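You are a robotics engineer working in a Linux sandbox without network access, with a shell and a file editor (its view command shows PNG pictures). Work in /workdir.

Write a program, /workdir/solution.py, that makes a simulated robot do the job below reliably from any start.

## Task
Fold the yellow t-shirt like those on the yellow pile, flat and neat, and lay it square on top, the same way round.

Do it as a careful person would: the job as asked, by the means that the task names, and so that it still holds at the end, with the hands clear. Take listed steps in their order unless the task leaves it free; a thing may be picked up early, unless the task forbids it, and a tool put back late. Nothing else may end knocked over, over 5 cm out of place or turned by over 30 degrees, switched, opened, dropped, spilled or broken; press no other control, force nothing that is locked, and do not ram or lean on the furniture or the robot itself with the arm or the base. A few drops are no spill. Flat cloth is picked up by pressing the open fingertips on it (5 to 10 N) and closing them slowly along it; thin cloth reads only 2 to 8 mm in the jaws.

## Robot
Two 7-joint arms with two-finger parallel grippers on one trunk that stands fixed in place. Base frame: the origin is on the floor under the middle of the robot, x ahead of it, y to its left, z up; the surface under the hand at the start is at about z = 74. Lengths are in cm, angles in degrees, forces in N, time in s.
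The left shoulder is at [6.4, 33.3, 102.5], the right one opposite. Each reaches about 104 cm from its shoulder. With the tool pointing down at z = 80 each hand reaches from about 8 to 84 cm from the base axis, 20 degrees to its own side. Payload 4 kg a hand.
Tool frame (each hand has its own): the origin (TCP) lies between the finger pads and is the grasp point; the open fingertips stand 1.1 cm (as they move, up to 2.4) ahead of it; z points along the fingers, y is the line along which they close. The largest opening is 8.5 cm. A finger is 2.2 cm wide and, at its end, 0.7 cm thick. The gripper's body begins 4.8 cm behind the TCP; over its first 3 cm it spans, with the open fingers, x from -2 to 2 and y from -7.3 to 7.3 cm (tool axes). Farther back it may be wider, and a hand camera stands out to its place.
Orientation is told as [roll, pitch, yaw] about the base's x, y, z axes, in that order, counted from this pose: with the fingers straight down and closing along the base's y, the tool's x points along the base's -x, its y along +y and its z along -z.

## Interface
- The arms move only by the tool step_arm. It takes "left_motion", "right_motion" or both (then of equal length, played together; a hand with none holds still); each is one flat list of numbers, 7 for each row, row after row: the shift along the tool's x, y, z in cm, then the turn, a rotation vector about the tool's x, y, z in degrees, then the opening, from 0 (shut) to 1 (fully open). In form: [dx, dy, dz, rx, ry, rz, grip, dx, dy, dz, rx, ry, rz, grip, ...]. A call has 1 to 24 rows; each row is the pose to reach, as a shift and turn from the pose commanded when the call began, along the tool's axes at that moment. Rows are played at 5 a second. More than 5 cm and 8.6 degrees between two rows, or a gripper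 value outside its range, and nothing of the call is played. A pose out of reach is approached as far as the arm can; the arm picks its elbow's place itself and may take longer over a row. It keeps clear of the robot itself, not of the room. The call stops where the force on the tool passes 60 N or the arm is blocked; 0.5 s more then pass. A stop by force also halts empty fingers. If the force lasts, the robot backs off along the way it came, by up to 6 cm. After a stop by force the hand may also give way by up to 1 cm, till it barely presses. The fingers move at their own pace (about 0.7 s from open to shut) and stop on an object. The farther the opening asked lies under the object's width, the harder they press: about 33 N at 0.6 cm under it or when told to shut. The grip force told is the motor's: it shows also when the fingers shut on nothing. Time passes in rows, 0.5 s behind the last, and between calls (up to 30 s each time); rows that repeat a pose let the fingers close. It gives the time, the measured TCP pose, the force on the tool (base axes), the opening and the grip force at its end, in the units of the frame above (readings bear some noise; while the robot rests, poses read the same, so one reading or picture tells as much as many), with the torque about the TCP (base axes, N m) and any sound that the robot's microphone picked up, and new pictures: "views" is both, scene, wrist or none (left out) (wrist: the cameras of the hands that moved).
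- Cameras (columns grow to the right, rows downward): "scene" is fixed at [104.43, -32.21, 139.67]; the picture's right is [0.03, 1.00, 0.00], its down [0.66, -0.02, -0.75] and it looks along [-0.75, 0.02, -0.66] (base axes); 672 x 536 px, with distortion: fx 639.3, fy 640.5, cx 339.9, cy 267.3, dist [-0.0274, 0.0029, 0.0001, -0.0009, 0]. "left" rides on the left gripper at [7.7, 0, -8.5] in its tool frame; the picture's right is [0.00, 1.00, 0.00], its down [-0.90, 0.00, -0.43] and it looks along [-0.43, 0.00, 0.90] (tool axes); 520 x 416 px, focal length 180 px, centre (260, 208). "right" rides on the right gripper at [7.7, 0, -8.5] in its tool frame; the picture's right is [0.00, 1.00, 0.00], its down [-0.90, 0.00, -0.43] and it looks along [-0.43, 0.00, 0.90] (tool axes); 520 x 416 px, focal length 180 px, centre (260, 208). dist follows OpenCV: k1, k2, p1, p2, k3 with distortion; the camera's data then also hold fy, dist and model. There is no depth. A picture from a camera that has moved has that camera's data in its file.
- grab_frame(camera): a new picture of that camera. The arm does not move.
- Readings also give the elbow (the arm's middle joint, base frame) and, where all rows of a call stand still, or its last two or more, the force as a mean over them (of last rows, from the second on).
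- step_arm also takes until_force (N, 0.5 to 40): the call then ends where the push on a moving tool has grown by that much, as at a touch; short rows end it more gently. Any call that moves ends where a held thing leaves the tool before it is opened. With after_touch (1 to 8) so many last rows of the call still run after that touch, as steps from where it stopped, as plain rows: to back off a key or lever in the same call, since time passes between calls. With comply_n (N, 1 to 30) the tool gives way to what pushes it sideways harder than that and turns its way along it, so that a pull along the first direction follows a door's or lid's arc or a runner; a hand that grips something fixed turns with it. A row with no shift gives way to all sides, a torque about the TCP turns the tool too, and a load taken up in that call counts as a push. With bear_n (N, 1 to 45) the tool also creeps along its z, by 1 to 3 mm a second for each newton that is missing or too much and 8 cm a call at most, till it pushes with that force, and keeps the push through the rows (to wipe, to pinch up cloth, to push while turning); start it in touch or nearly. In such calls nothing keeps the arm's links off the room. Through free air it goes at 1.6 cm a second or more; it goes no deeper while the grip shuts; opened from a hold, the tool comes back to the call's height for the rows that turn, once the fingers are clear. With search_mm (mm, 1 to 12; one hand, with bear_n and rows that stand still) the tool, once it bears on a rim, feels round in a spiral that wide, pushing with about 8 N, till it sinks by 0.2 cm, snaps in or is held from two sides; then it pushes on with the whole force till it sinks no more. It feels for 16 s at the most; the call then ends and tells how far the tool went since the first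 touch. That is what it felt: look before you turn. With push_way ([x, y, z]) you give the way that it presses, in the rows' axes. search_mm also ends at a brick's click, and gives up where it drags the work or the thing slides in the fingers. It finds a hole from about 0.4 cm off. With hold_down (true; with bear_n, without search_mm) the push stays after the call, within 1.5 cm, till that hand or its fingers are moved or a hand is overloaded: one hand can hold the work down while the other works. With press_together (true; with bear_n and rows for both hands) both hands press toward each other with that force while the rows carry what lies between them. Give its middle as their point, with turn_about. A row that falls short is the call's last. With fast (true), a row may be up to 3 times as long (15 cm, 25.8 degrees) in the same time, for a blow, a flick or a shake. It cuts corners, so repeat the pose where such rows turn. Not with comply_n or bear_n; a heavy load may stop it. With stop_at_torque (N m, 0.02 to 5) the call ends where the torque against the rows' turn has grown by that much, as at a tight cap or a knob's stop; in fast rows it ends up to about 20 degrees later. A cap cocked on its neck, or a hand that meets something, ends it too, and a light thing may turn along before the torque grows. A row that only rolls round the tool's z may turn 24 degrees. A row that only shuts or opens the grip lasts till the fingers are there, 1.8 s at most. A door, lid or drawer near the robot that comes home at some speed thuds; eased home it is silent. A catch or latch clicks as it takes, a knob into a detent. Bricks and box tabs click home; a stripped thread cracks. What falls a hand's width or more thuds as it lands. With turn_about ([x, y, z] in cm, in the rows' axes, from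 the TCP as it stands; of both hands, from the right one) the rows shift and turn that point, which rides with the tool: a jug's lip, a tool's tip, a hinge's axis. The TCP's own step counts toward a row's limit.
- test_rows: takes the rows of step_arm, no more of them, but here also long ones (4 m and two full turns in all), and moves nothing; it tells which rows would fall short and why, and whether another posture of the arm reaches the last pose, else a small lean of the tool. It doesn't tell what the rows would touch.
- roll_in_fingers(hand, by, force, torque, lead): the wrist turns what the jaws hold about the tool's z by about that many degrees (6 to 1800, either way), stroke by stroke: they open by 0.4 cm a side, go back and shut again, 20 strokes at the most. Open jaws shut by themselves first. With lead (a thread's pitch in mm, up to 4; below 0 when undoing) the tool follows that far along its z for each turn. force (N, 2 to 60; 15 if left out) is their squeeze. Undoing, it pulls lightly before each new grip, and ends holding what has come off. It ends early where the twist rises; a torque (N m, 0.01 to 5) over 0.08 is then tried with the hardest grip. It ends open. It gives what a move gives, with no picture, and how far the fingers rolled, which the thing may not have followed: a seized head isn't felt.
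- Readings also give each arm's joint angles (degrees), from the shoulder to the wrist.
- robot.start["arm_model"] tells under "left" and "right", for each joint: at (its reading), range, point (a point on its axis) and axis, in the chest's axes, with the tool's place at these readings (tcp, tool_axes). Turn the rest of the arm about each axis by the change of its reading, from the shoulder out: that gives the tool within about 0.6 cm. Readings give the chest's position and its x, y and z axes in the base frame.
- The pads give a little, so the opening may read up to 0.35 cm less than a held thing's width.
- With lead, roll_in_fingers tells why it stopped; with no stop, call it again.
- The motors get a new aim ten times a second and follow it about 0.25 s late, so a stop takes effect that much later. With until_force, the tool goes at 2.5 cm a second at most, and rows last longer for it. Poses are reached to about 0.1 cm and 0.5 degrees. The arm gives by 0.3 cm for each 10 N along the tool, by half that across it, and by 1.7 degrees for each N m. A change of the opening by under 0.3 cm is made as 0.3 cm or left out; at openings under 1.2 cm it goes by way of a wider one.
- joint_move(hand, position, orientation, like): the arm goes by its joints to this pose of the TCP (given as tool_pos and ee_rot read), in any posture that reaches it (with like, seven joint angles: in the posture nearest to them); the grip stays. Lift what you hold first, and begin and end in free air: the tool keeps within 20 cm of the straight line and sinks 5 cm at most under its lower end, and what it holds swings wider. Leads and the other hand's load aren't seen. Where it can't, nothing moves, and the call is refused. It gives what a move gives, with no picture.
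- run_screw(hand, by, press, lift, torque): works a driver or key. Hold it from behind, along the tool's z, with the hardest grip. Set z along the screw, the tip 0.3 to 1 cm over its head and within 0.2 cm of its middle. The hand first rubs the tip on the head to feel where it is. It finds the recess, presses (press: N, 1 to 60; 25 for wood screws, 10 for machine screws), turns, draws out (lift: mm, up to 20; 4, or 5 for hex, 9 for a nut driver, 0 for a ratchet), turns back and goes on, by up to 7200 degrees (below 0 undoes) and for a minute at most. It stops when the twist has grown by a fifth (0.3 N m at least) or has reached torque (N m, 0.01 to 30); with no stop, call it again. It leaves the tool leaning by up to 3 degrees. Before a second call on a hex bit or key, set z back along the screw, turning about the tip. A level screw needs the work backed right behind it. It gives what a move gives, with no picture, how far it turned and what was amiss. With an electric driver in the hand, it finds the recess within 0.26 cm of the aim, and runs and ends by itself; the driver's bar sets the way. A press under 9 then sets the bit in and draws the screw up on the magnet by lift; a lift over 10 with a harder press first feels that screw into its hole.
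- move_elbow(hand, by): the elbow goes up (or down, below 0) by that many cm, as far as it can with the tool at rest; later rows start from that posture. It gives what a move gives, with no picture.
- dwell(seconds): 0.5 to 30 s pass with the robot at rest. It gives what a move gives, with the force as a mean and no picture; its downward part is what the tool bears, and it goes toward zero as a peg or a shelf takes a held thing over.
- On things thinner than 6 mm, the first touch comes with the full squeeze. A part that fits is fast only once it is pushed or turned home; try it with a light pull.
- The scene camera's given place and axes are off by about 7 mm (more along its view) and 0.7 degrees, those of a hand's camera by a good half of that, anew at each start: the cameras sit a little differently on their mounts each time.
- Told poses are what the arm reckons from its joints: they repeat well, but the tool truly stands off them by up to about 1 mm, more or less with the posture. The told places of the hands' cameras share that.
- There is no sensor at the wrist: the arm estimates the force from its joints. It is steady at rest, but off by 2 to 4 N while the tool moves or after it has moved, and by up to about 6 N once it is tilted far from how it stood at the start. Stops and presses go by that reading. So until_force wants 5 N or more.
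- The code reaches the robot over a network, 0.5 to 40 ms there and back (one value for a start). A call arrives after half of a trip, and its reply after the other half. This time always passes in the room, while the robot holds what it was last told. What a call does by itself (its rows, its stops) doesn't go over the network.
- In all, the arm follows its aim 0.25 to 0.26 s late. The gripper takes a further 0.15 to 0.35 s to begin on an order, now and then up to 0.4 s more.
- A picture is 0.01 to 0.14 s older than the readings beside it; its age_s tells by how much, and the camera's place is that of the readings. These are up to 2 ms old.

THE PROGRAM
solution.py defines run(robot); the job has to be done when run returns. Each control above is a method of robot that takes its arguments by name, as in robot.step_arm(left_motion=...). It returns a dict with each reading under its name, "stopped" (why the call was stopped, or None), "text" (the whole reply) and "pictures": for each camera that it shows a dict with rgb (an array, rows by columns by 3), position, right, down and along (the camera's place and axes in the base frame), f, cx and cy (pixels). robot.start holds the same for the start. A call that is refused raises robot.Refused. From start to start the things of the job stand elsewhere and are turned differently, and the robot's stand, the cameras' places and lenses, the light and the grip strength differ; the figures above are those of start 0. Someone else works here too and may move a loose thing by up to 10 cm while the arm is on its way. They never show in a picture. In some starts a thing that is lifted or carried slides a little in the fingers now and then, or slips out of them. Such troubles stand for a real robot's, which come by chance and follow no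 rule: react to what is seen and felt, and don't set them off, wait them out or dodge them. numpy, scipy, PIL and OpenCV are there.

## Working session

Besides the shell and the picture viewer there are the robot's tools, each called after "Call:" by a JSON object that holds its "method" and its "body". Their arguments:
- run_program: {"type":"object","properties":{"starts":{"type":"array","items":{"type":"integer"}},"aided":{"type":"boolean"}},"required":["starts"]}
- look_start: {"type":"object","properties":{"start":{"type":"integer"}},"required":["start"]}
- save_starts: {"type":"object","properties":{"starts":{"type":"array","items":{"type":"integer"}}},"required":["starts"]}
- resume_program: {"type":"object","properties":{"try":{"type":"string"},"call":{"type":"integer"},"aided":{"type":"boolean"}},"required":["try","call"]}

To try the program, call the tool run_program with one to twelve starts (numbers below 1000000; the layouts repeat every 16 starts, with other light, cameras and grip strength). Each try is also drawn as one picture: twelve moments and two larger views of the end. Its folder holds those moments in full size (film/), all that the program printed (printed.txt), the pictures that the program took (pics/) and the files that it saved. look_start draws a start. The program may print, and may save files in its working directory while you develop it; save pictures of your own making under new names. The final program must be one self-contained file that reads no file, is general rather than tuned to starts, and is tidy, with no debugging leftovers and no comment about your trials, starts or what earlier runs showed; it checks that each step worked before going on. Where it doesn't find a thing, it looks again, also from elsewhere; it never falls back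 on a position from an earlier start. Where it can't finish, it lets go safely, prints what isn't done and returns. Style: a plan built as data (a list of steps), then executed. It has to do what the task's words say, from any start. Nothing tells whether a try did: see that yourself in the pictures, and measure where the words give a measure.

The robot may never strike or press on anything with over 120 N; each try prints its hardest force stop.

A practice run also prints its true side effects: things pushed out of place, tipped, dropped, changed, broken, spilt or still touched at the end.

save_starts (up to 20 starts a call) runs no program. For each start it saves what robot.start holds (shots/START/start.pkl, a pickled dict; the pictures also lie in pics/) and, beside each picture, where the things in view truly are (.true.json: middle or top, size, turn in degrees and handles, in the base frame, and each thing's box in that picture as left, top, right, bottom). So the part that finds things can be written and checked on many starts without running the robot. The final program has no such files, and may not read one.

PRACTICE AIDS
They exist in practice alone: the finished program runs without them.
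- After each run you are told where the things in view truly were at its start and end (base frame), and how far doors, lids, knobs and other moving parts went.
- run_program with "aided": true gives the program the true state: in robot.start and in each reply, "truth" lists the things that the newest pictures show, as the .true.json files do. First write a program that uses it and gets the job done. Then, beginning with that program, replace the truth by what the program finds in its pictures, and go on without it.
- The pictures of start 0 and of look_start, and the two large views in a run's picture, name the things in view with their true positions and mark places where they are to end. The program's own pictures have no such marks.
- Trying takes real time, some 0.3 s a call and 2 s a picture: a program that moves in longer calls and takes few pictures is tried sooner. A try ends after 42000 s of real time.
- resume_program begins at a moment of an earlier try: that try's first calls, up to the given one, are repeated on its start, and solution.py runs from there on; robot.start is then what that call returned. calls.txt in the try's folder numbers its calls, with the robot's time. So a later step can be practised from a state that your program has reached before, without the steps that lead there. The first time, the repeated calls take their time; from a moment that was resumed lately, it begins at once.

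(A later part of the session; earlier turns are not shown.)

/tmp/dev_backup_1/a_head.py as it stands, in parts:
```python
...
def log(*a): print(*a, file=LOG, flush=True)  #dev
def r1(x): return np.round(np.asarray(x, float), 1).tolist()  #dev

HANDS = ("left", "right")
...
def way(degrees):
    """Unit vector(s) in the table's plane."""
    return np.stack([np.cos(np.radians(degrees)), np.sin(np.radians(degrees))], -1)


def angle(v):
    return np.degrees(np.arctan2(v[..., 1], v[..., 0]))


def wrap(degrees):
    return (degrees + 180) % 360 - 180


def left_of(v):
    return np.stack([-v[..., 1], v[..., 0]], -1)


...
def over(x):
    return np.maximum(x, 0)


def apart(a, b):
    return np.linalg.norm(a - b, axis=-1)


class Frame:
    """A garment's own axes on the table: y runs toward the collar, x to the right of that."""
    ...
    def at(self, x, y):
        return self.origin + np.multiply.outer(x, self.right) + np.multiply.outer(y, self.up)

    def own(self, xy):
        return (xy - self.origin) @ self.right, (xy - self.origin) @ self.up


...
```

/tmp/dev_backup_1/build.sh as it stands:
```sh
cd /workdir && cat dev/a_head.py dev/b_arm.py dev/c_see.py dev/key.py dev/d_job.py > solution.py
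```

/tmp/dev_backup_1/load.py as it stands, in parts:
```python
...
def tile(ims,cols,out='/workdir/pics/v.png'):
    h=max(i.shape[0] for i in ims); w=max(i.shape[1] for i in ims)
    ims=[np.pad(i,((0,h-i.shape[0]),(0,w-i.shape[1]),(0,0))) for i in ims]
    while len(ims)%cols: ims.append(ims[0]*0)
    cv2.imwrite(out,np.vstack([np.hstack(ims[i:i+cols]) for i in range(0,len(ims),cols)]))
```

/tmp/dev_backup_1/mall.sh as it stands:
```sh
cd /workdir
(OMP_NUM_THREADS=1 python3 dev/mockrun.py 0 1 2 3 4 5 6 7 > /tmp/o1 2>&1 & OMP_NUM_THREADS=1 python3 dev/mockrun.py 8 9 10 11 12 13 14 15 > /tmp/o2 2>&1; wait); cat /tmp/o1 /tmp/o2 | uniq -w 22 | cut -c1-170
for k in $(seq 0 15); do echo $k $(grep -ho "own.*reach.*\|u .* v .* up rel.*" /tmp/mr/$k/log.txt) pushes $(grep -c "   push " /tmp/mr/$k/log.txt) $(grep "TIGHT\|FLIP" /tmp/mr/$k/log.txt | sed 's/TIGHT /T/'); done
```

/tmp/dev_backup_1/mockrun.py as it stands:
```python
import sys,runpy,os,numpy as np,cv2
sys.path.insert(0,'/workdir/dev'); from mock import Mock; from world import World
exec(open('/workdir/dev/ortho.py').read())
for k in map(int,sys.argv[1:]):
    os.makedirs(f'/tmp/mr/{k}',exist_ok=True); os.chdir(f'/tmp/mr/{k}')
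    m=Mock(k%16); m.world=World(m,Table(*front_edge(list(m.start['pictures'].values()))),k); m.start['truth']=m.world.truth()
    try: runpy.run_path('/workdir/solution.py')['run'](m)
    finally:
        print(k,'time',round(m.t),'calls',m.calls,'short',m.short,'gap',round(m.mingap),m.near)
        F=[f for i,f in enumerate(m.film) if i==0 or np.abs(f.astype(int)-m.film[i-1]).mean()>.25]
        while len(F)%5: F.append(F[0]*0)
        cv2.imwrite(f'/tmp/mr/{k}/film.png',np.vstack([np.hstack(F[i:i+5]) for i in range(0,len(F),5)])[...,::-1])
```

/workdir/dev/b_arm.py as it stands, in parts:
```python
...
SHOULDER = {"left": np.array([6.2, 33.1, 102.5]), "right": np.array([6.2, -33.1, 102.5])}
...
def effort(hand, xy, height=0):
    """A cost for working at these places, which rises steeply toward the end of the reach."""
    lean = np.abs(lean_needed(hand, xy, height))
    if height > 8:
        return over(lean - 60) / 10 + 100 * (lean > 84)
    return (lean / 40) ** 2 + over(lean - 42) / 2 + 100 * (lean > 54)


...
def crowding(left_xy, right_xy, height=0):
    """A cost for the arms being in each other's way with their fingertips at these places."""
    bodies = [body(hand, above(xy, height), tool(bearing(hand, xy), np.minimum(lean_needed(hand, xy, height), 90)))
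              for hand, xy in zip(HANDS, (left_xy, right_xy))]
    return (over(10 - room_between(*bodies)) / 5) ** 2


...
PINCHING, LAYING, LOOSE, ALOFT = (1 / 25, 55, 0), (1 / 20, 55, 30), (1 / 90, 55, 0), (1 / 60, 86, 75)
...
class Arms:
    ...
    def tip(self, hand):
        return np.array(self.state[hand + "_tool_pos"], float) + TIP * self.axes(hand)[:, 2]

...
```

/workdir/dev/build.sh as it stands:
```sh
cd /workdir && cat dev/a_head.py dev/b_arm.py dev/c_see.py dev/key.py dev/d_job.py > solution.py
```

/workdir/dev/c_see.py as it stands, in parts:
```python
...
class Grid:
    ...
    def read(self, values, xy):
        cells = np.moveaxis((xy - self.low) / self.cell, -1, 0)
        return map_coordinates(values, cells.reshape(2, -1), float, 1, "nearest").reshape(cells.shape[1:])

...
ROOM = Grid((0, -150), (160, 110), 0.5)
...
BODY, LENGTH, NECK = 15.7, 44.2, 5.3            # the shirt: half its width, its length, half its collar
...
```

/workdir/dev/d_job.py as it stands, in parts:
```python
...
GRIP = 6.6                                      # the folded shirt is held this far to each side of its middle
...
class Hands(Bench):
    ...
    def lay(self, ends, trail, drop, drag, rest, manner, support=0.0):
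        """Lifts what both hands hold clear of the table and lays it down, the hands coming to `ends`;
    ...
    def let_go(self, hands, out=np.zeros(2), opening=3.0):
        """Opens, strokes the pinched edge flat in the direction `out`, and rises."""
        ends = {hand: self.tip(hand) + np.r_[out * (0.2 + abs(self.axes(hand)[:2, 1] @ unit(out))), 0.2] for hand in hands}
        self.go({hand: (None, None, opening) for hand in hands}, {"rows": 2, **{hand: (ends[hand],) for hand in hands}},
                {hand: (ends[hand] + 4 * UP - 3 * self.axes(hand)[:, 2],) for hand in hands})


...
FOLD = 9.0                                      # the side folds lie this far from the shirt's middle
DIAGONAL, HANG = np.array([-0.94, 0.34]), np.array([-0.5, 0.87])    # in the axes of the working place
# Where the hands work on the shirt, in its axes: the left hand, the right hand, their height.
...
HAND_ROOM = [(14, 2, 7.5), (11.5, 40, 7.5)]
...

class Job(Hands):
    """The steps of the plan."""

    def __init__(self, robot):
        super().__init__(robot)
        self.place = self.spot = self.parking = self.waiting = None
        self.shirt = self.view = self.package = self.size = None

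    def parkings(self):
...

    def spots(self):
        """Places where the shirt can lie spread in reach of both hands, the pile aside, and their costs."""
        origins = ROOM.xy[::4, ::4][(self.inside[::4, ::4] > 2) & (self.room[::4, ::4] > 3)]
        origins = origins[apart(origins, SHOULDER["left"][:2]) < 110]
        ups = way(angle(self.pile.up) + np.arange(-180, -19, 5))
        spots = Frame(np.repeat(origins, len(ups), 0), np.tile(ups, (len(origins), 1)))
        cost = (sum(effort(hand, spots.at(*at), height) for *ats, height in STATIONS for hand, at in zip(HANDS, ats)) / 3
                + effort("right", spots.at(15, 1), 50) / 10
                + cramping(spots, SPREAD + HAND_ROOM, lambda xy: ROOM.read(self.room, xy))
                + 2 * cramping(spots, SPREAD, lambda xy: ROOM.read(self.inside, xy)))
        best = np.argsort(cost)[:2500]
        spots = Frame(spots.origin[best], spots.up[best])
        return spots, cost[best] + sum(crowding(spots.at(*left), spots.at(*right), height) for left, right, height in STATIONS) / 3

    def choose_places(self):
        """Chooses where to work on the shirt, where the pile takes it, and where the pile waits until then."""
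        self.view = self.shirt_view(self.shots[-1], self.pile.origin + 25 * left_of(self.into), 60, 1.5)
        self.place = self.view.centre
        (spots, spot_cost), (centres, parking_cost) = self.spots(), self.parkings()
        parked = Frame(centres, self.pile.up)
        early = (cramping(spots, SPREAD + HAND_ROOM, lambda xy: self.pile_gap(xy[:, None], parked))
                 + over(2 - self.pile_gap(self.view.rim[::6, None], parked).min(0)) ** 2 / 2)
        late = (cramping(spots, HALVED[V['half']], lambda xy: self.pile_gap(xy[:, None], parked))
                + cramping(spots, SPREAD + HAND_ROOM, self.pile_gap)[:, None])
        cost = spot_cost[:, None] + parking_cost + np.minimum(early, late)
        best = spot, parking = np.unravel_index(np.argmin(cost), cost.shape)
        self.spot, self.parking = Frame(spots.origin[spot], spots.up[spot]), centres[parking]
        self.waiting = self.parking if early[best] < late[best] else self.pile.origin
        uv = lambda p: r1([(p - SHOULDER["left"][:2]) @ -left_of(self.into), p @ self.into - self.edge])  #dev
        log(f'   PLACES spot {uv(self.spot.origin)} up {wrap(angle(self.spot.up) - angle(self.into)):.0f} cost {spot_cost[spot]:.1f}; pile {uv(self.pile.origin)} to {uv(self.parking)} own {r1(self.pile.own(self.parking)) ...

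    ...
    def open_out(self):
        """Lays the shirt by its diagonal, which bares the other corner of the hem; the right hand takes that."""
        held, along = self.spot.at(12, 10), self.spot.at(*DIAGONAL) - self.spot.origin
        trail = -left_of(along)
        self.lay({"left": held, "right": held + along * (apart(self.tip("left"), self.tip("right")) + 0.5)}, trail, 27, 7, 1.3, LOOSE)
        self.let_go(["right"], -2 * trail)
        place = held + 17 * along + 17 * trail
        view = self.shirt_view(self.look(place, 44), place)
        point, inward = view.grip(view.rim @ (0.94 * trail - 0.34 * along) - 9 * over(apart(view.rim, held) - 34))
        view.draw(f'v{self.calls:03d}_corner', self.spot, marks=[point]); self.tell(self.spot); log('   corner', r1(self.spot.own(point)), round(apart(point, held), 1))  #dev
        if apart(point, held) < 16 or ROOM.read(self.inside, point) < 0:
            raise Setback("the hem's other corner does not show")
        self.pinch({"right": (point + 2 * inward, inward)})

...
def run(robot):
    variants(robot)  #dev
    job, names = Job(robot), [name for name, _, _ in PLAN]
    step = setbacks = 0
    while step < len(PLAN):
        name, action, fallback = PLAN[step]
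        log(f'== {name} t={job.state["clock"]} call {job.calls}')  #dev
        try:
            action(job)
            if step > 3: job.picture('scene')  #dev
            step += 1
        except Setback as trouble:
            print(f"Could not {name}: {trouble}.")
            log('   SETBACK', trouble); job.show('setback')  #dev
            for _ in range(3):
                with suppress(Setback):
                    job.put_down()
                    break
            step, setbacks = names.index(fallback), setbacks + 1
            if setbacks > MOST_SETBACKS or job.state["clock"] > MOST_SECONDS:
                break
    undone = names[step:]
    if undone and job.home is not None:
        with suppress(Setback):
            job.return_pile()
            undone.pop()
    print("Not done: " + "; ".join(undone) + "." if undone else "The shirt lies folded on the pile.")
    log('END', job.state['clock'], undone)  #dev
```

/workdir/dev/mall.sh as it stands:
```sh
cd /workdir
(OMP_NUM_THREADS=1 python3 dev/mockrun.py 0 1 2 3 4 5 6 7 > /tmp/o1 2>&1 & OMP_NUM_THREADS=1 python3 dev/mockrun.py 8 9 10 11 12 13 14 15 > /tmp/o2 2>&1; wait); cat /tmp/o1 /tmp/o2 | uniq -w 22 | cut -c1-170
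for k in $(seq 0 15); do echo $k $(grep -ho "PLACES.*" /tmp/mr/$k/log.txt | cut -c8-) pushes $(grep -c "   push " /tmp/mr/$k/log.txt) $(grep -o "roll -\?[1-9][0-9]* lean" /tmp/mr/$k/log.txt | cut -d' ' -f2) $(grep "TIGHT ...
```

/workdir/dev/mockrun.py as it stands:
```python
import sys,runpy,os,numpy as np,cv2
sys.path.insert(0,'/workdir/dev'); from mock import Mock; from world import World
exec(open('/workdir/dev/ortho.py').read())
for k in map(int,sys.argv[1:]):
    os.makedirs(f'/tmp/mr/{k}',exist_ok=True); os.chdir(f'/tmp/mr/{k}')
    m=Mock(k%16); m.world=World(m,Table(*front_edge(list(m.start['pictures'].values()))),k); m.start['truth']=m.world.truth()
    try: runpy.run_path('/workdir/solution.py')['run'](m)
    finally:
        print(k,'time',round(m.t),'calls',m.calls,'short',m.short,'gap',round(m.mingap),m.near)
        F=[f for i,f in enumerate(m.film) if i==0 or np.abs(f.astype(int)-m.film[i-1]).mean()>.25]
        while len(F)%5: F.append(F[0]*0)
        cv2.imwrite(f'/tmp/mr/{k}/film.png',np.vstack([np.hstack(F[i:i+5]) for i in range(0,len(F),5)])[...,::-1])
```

View /workdir/pics/v.png

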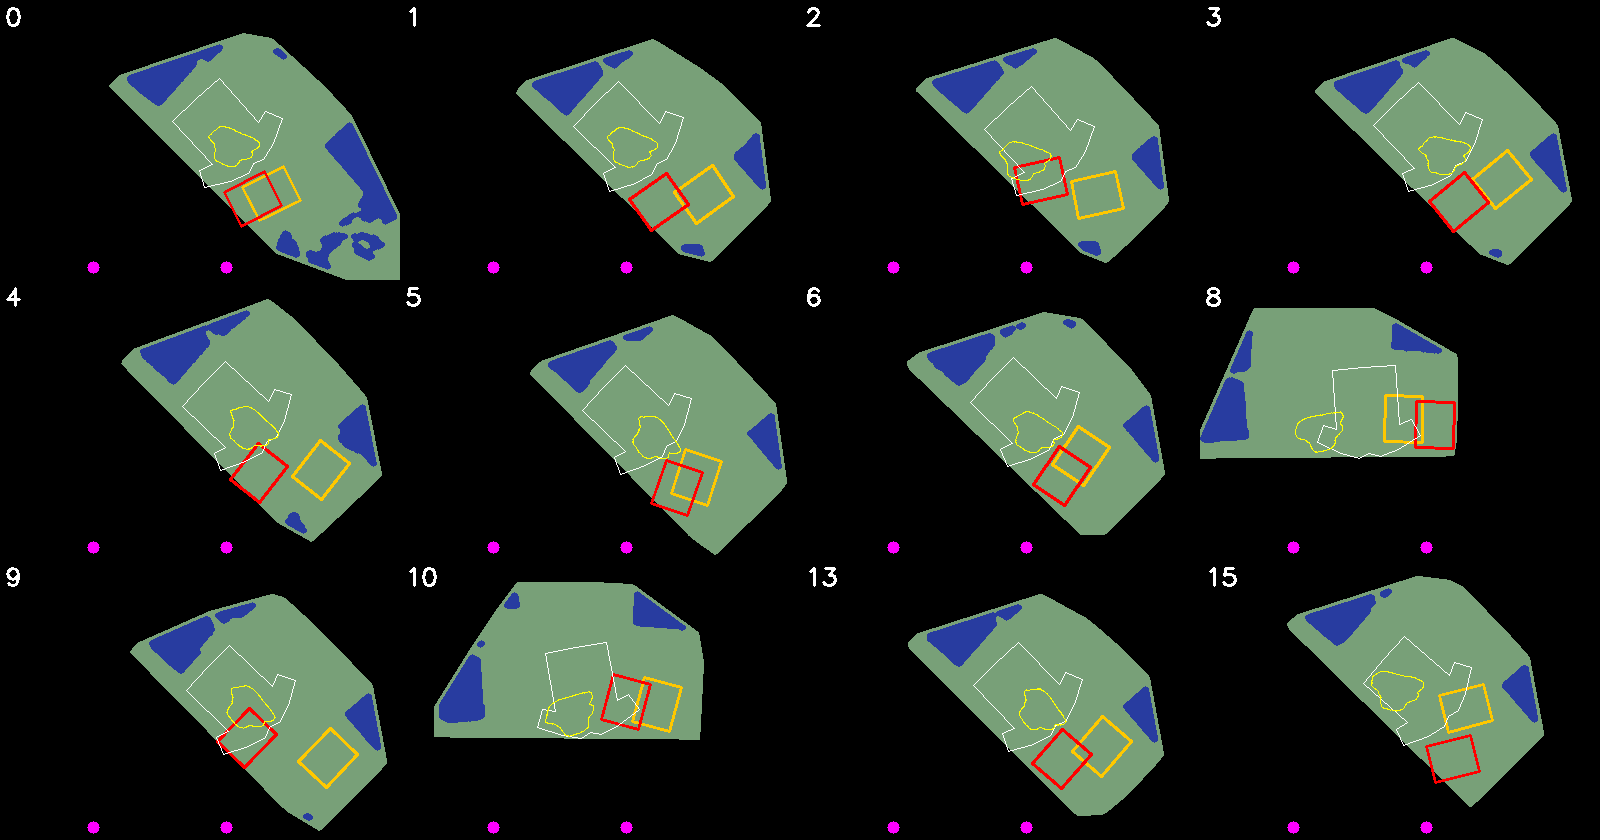

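```bash
cd /workdir; cut -c1-220 /tmp/mr/8/log.txt | head -60
```

```text
start 8 {'bear': 0, 'taut': 1, 'lays': 3, 'least': 0, 'shift': 0, 'small': 2.5, 'sweep': 0.8, 'half': -1, 'margin': 0.5, 'wide': 3.5, 'final': 2.5, 'first': -1}
== map the table t=0.0 call 0
== find the pile t=3.6 call 3
   pile candidates [([59.6, -21.7], [18.1, 22.4], np.float64(0.26))]
[9] t=10.7 pile [71.2, -21.8] -0.9 expected [70.8, -22.0] size [17.9, 22.4] misfit 0.25 top 6.24 truth [([70.5, -21.8, 79.2], -1.0), ([71.6, -22.0, 77.1], 0.0), ([70.9, -21.7, 75.0], -3.0)]
== choose the working place t=10.7 call 9
   PLACES spot [35.9, 44.9] up -176 cost 12.0; pile [55.5, 19.9] to [71.1, 17.5] own [15.7, -2.0] cost 1.9 reach 100; early 0.2 late 22.2
== clear the working place t=10.7 call 9
   push [15.7, -2.0] from [71.4, -9.1] roll -5 lean 10
[14] pushed, blocked False t=26.0 
    l: [49.3, 49.2, 106.0] head 20 lean 12 roll 0 F[0, 0, 0] w8.5 q[-23, 12, -2, 88, 0, 68, 0] 
    r: [69.2, -27.3, 75.3] head -91 lean 10 roll -5 F[0, 0, 0] w4.5 q[18, 58, 15, 67, -2, 54, -100]
[18] t=30.0 pile [69.3, -38.1] -1.3 expected [69.0, -37.5] size [17.9, 22.4] misfit 0.09 top 6.24 truth [([68.53, -37.96, 79.2], -1.0), ([69.63, -38.16, 77.1], 0.0), ([68.93, -37.86, 75.0], -3.0)]
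== pick up the shirt t=30.0 call 18
   truth own [[17.4, 36.1, 2.0], [16.0, 24.8, 2.0], [28.2, 19.4, 3.8], [30.7, 38.1, 0.2]] neck [[33.3, 28.3, 2.0]] corners [[17.4, 36.1, 2.0], [16.0, 24.8, 2.0], [28.2, 19.4, 3.8], [30.7, 38.1, 0.2]] {'centre': [65.0, 20
   pinch right at [74.1, 24.8, 75.0] touch (np.float64(-0.41), np.float64(9.1)) F 0 15.7 width 0.46 t=36.9
== draw the shirt out t=36.9 call 25
   truth own [[11.9, 7.1, 0.1], [11.9, 12.7, 0.1], [-2.4, 37.7, 0.1], [1.6, 20.4, 0.1]] neck [[-10.4, 45.5, 4.1]] corners [[11.9, 7.1, 0.1], [11.9, 12.7, 0.1], [-2.4, 37.7, 0.1], [1.6, 20.4, 0.1]] {'centre': [67.8, -5.0,
   pinch left at [87.2, 7.2, 74.8] touch (np.float64(-0.42), np.float64(9.3)) F 0 15.6 width 0.46 t=50.5
== open the shirt out t=50.5 call 34
[36] laid, turn 41 t=57.5 
    l: [85.2, 9.2, 75.8] head 13 lean 24 roll 0 F[0, 0, 0] w0.46 q[24, 75, 11, 28, 4, 57, -38] 
    r: [72.4, -35.9, 75.3] head 62 lean 0 roll 0 F[0, 0, np.float64(107.5)] w0.46 q[-4, 64, -3, 50, 2, 66, 63]
   truth own [[13.5, 11.4, 0.1], [9.0, 42.8, 0.1], [-27.3, 42.0, 0.1], [-2.9, 42.9, 0.1]] neck [[-27.1, 30.4, 6.3]] corners [[13.5, 11.4, 0.1], [9.0, 42.8, 0.1], [-27.3, 42.0, 0.1], [-2.9, 42.9, 0.1]] {'centre': [67.2, -
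   corner [8.9, 42.8] 32.9
   pinch right at [54.4, 2.7, 75.1] touch (np.float64(-0.42), np.float64(9.3)) F 0 16.1 width 0.46 t=66.9
== spread the shirt face down t=66.9 call 44
   tauten 31.5 -> 32.0 taut True F [0, 0, 0] [0, 0, 0]
[48] laid, turn 82 t=77.3 
    l: [91.4, 13.1, 75.5] head 7 lean 32 roll -0 F[0, 0, 0] w0.46 q[20, 77, 11, 28, 5, 46, -30] 
    r: [93.6, -17.6, 75.5] head 30 lean 36 roll -0 F[0, 0, 0] w0.46 q[2, 78, -12, 30, -8, 40, 34]
[51] t=81.1 FLAT 0 flaw 1.05 max 2.8 wrinkles 0.00 sleeves -18.7 18.6 area 1313 face up False at [-0.3, 3.5]
   truth own [[15.6, 2.6, 0.1], [-15.0, 1.8, 0.1], [-14.7, 35.6, 0.1], [15.5, 35.8, 0.1]] neck [[1.3, 41.6, 0.1]] corners [[15.6, 2.6, 0.1], [-15.0, 1.8, 0.1], [-14.7, 35.6, 0.1], [15.5, 35.8, 0.1]] {'centre': [70.4, -4.
   pinch left at [53.9, 2.0, 74.9] touch (np.float64(-0.42), np.float64(10.2)) F 0 15.8 width 0.46 t=86.7
   pinch right at [53.7, -16.4, 74.4] touch (np.float64(-0.43), np.float64(10.3)) F 0 13.8 width 0.46 t=86.7
   tauten 18.3 -> 19.7 taut True F [0, 0, 0] [0, 0, 0]
[59] laid, turn 5 t=98.7 
    l: [56.2, 4.4, 75.4] head -80 lean 30 roll 0 F[0, 0, 0] w0.46 q[-11, 58, -43, 97, 20, 23, 51] 
    r: [57.5, -14.0, 74.9] head -80 lean 0 roll 0 F[0, 0, 0] w0.46 q[29, 50, 16, 84, -16, 48, -88]
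[62] t=102.7 FLAT 1 flaw 2.34 max 4.5 wrinkles 0.00 sleeves -13.5 13.7 area 947 face up False at [0.7, -2.5]
   truth own [[9.2, 4.4, 0.1], [-13.1, 2.4, 0.1], [-11.6, 26.7, 0.1], [8.7, 24.6, 0.1]] neck [[2.2, 38.0, 0.1]] corners [[9.2, 4.4, 0.1], [-13.1, 2.4, 0.1], [-11.6, 26.7, 0.1], [8.7, 24.6, 0.1]] {'centre': [74.4, -2.1, 7
   pinch left at [92.9, 10.2, 75.0] touch (np.float64(-0.43), np.float64(10.2)) F 0 16.2 width 0.46 t=108.1
   pinch right at [95.1, -12.7, 75.0] touch (np.float64(-0.43), np.float64(10.2)) F 0 16.2 width 0.46 t=108.1
   tauten 21.9 -> 27.0 taut False F [0, 0, 0] [0, 0, 0]
[70] laid, turn -2 t=120.7 
    l: [91.6, 11.2, 75.5] head -37 lean 34 roll -0 F[0, 0, 0] w0.46 q[6, 79, -12, 26, -7, 46, 36] 
    r: [93.5, -15.7, 75.5] head 20 lean 34 roll 0 F[0, 0, 0] w0.46 q[7, 76, -5, 31, -3, 40, 15]
[73] t=124.5 FLAT 2 flaw 1.31 max 3.1 wrinkles 0.00 sleeves -16.9 16.3 area 1158 face up False at [0.1, 1.5]
   truth own [[14.3, 3.9, 0.1], [-12.8, 4.3, 0.1], [-16.3, 37.9, 0.1], [13.7, 38.1, 0.1]] neck [[2.3, 42.1, 0.1]] corners [[14.3, 3.9, 0.1], [-12.8, 4.3, 0.1], [-16.3, 37.9, 0.1], [13.7, 38.1, 0.1]] {'centre': [71.6, -3.
== fold in one side t=124.5 call 74
   pinch right at [62.0, -18.1, 74.4] touch (np.float64(-0.42), np.float64(9.4)) F 0 14.0 width 0.46 t=129.1
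   fold in: y 33.5 edge 16.0 held 12.0 to [-6.0, 33.5]
[79] folded over t=130.4 
    l: [49.3, 49.3, 106.0] head 20 lean 12 roll 0 F[0, 0, 0] w8.5 q[-14, 11, 9, 88, -2, 68, 2] 
    r: [61.4, -10.3, 75.6] head 4 lean 0 roll 0 F[0, 0, 0] w0.46 q[23, 54, 2, 71, -2, 55, -17]
   crease excess 1.6
[84] t=134.0 SIDE -1 0 [9.5, 14.7, 14.2, 13.4, 12.6, 11.8, 10.6, 9.0, 11.0, 11.7, 10.0] other [14.6, 14.4, 12.4, 13.0, 16.4, 11.1]
   truth own [[14.4, 4.7, 0.1], [-11.6, 5.1, 0.1], [-12.4, 35.0, 0.1], [13.7, 38.1, 0.1]] neck [[2.3, 42.1, 0.1]] corners [[14.4, 4.7, 0.1], [-11.6, 5.1, 0.1], [-12.4, 35.0, 0.1], [13.7, 38.1, 0.1]] {'centre': [71.1, -2.
   pinch right at [89.0, -15.3, 74.8] touch (np.float64(-0.42), np.float64(10.8)) F 0 15.6 width 0.46 t=138.7
   fold in: y 6.3 edge 14.7 held 11.7 to [-6.3, 6.3]
```

```bash
cd /workdir; python3 - <<'EOF'
p='dev/d_job.py'; s=open(p).read()
def sub(a,b,new):
    global s
    i=s.index(a); j=s.index(b,i); s=s[:i]+new+s[j:]
sub('DIAGONAL, HANG =','class Job','''HANG = np.array([-0.5, 0.87])                   # the way the heap is drawn out, in the axes of the working place

# Where the hands work on the shirt, in its axes: the left hand, the right hand, their height.
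FLAT_STATIONS = [((11, 8), (-12, 48), 0), ((12, 10), (13, 38), 0), ((14, 3), (-14, 3), 0), ((14, 52), (-14, 52), 44),
                 ((11.5, 40), (-11.5, 40), 0), ((11.5, -8), (-11.5, -8), 42), ((GRIP, 3), (-GRIP, 3), 0),
                 ((GRIP, 39), (-GRIP, 39), 0)]
DIAGONAL_STATIONS = [((23, 0), (-23, 0), 0), ((23, 34), (-23, 34), 30), ((23, 0), (12, 27), 0)]

# Points of the shirt's right half, and the free room that the cloth or a hand needs there.
FLAT_ROOM = [(0, 0, 3), (BODY, 0, 3), (BODY, 15, 3), (22.5, 34, 1.5), (12, 42, 3), (0, LENGTH, 3), (4, 15, 3), (7, 29, 3),
             (14, 2, 7.5), (11.5, 40, 7.5)]
DIAGONAL_ROOM = [(23, 0, 8), (0, 0, 3), (0, 14, 3), (20, 14, 2), (10, 27, 6)]
HALVED = {1: [(FOLD, 0, 3), (FOLD, 11, 3), (FOLD, 22, 3), (0, 11, 3), (GRIP, 20, 7.5)],
          -1: [(FOLD, 44, 3), (FOLD, 33, 3), (FOLD, 22, 3), (0, 33, 3), (GRIP, 24, 7.5)]}


def cramping(frames, needs, room, most=np.inf):
    """A cost for shirts in these frames lacking the free room that they need."""
    return sum(over(min(need, most) - room(frames.at(sign * x, y))) ** 2 / 4 for x, y, need in needs for sign in (-1, 1))


''')
sub('    def spots(self)','    def choose_places','''    def rank(self, frames, stations, needs, cost, count):
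        """The best frames to work in and their costs, by reach, by the room on the table and between the arms."""
        cost = (cost + sum(effort(hand, frames.at(*at), height) for *ats, height in stations for hand, at in zip(HANDS, ats)) / 3
                + cramping(frames, needs, lambda xy: ROOM.read(self.room, xy))
                + 2 * cramping(frames, needs, lambda xy: ROOM.read(self.inside, xy), 3))
        best = np.argsort(cost)[:count]
        frames = Frame(frames.origin[best], frames.up[best])
        return frames, cost[best] + sum(crowding(frames.at(*left), frames.at(*right), height) for left, right, height in stations) / 3

    def spots(self):
        """Places where the shirt can lie spread in reach of both hands, the pile aside, and their costs."""
        origins = ROOM.xy[::4, ::4][(self.inside[::4, ::4] > 2) & (self.room[::4, ::4] > 3)]
        origins = origins[apart(origins, SHOULDER["left"][:2]) < 110]
        ups = way(angle(self.pile.up) + np.arange(-180, -19, 5))
        spots = Frame(np.repeat(origins, len(ups), 0), np.tile(ups, (len(origins), 1)))
        return self.rank(spots, FLAT_STATIONS, FLAT_ROOM, effort("right", spots.at(15, 1), 50) / 10, 2500)

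''')
s=s.replace("SPREAD + HAND_ROOM","FLAT_ROOM")
sub('''        held, along = self.spot.at(12, 10)''','''        self.let_go(["right"], -2 * trail)''','''        x, y, turn = (a.ravel() for a in np.meshgrid(np.arange(-22, 15, 3), np.arange(3, 31, 3), np.arange(-70, 31, 10)))
        frames = Frame(self.spot.at(x, y), way(angle(self.spot.up) + turn))
        cost = cramping(frames, DIAGONAL_ROOM, self.pile_gap) + np.hypot(x + 10, y - 18) / 15 + np.abs(turn + 20) / 30
        frames, cost = self.rank(frames, DIAGONAL_STATIONS, DIAGONAL_ROOM, cost, 100)
        middle, trail = frames.origin[np.argmin(cost)], frames.up[np.argmin(cost)]
        along, span = left_of(trail), apart(self.tip("left"), self.tip("right")) + 0.5
        held = middle - along * span / 2
        log(f'   diagonal {r1(self.spot.own(middle))} turn {wrap(angle(trail) - angle(self.spot.up)):.0f} cost {cost.min():.1f} span {span:.1f}')  #dev
        self.lay({"left": held, "right": held + along * span}, trail, 27, 7, 1.3, LOOSE)
''')
open(p,'w').write(s)
EOF
bash dev/build.sh; bash dev/mall.sh; grep -h diagonal /tmp/mr/{0,1,2,3,4,5,6,7,8,9,10,11,12,13,14,15}/log.txt
```

```text
Could not spread the shirt face down: the shirt lies tangled.
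Not done: pick up the shirt; draw the shirt out; open the shirt out; spread the shirt face down; fold in one side; fold in the other side; fold the shirt in half; bring t
0 time 219 calls 137 short 0 gap 14 {}
The shirt lies folded on the pile.
1 time 257 calls 177 short 0 gap 18 {}
The shirt lies folded on the pile.
2 time 265 calls 165 short 0 gap 16 {}
The shirt lies folded on the pile.
3 time 233 calls 167 short 0 gap 17 {}
The shirt lies folded on the pile.
4 time 277 calls 170 short 0 gap 18 {}
The shirt lies folded on the pile.
5 time 238 calls 173 short 0 gap 17 {}
The shirt lies folded on the pile.
6 time 221 calls 145 short 0 gap 16 {}
The shirt lies folded on the pile.
7 time 275 calls 167 short 0 gap 17 {}
The shirt lies folded on the pile.
8 time 222 calls 157 short 0 gap 17 {}
The shirt lies folded on the pile.
9 time 286 calls 188 short 0 gap 16 {}
The shirt lies folded on the pile.
10 time 238 calls 151 short 0 gap 18 {}
The shirt lies folded on the pile.
11 time 227 calls 161 short 0 gap 16 {}
The shirt lies folded on the pile.
12 time 270 calls 165 short 0 gap 15 {}
The shirt lies folded on the pile.
13 time 251 calls 174 short 0 gap 18 {}
The shirt lies folded on the pile.
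14 time 236 calls 152 short 0 gap 16 {}
The shirt lies folded on the pile.
15 time 270 calls 170 short 0 gap 16 {}
0 spot [-23.1, 25.9] up -93 cost 3.0; pile [36.9, 20.2] to [32.0, 11.0] own [-1.8, -10.2] cost 1.7 reach 100; early 1.0 late 0.0 pushes 0
1 spot [-23.7, 27.3] up -96 cost 3.1; pile [49.6, 30.7] to [31.7, 11.6] own [-14.1, -22.1] cost 3.3 reach 100; early 0.2 late 0.0 pushes 4 5
2 spot [-15.2, 26.2] up -94 cost 2.6; pile [47.6, 27.0] to [22.1, 11.7] own [-12.7, -26.8] cost 3.6 reach 101; early 138.1 late 0.0 pushes 4
3 spot [-20.9, 24.4] up -91 cost 3.1; pile [43.3, 35.3] to [35.9, 11.5] own [-4.7, -24.5] cost 2.8 reach 101; early 0.0 late 0.0 pushes 2 15
4 spot [-19.7, 22.5] up -87 cost 3.4; pile [51.8, 34.9] to [29.2, 11.0] own [-25.6, -20.7] cost 3.8 reach 100; early 44.9 late 0.0 pushes 4 10
5 spot [-18.3, 21.6] up -88 cost 3.4; pile [45.8, 24.0] to [42.9, 12.5] own [-7.8, -8.8] cost 2.6 reach 100; early 0.2 late 0.0 pushes 4
6 spot [-22.9, 25.0] up -90 cost 3.0; pile [35.4, 29.2] to [35.6, 14.8] own [-2.3, -14.2] cost 1.8 reach 100; early 0.1 late 0.1 pushes 2 25
7 spot [-20.9, 22.0] up -88 cost 3.9; pile [49.2, 23.8] to [15.8, 9.7] own [-27.6, -23.5] cost 5.7 reach 101; early 140.9 late 0.0 pushes 4
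8 spot [35.9, 44.9] up -176 cost 11.9; pile [55.5, 19.9] to [71.1, 17.5] own [15.7, -2.0] cost 1.9 reach 100; early 0.2 late 22.2 pushes 2 -5
9 spot [-19.7, 19.6] up -84 cost 3.4; pile [57.3, 34.6] to [19.6, 11.8] own [-38.3, -21.9] cost 4.3 reach 100; early 140.9 late 0.0 pushes 4 -10
10 spot [36.3, 45.5] up -170 cost 6.6; pile [81.3, 18.3] to [62.5, 20.2] own [-18.6, -2.8] cost 1.9 reach 100; early 26.6 late 0.0 pushes 2 -5
11 spot [-14.6, 29.1] up -94 cost 2.6; pile [46.3, 28.9] to [31.0, 10.3] own [-4.3, -23.7] cost 2.9 reach 100; early 41.3 late 0.0 pushes 2
12 spot [-20.9, 20.2] up -86 cost 3.7; pile [43.9, 30.8] to [16.9, 11.7] own [-25.0, -21.6] cost 3.9 reach 101; early 146.8 late 0.0 pushes 4 T44 3.4
13 spot [-24.5, 25.2] up -91 cost 3.0; pile [44.7, 34.1] to [33.1, 14.9] own [-13.1, -18.3] cost 3.2 reach 100; early 0.0 late 0.0 pushes 4 -25
14 spot [-16.1, 24.5] up -92 cost 4.3; pile [60.2, 22.9] to [42.6, 11.7] own [-20.8, -1.6] cost 2.2 reach 101; early 5.9 late 0.1 pushes 2
15 spot [-26.6, 22.3] up -82 cost 4.1; pile [20.0, 34.6] to [30.6, 11.2] own [21.3, -14.3] cost 3.6 reach 101; early 0.2 late 53.7 pushes 4
   diagonal [-10.0, 18.0] turn -20 cost 0.5 span 45.9
   diagonal [-10.0, 18.0] turn -20 cost 0.5 span 44.0
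   diagonal [-10.0, 18.0] turn -20 cost 0.5 span 36.7
   diagonal [-10.0, 18.0] turn -20 cost 0.6 span 47.1
   diagonal [-10.0, 18.0] turn -20 cost 0.4 span 46.8
   diagonal [-10.0, 18.0] turn -20 cost 0.4 span 47.1
   diagonal [-7.0, 18.0] turn -20 cost 0.6 span 46.6
   diagonal [-4.0, 15.0] turn -20 cost 0.7 span 47.1
   diagonal [-4.0, 12.0] turn -20 cost 0.9 span 46.3
   diagonal [-7.0, 18.0] turn -20 cost 0.7 span 46.8
   diagonal [-1.0, 12.0] turn 10 cost 2.0 span 47.0
   diagonal [-10.0, 18.0] turn -20 cost 0.5 span 47.0
   diagonal [-4.0, 15.0] turn -10 cost 1.0 span 47.4
   diagonal [-7.0, 15.0] turn -20 cost 0.6 span 46.5
   diagonal [-10.0, 18.0] turn -20 cost 0.5 span 46.6
   diagonal [-10.0, 18.0] turn -20 cost 0.5 span 47.1
   diagonal [-10.0, 18.0] turn -20 cost 0.6 span 46.6
   diagonal [-4.0, 15.0] turn -20 cost 0.8 span 46.6
```

```bash
cd /workdir; python3 - <<'EOF'
p='dev/d_job.py'; s=open(p).read()
s=s.replace('''        except Setback as trouble:
            print(f"Could not {name}: {trouble}.")
''','''        except (Setback, ValueError, IndexError, KeyError, TypeError) as trouble:
            if not isinstance(trouble, Setback): import traceback; log(traceback.format_exc())  #dev
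            print(f"Could not {name}: {trouble}.")
''')
open(p,'w').write(s)
EOF
bash dev/build.sh; python3 dev/mockrun.py 3
mkdir -p dev/old6; cp solution.py dev/old6/
```

```text
The shirt lies folded on the pile.
3 time 233 calls 167 short 0 gap 17 {}
```

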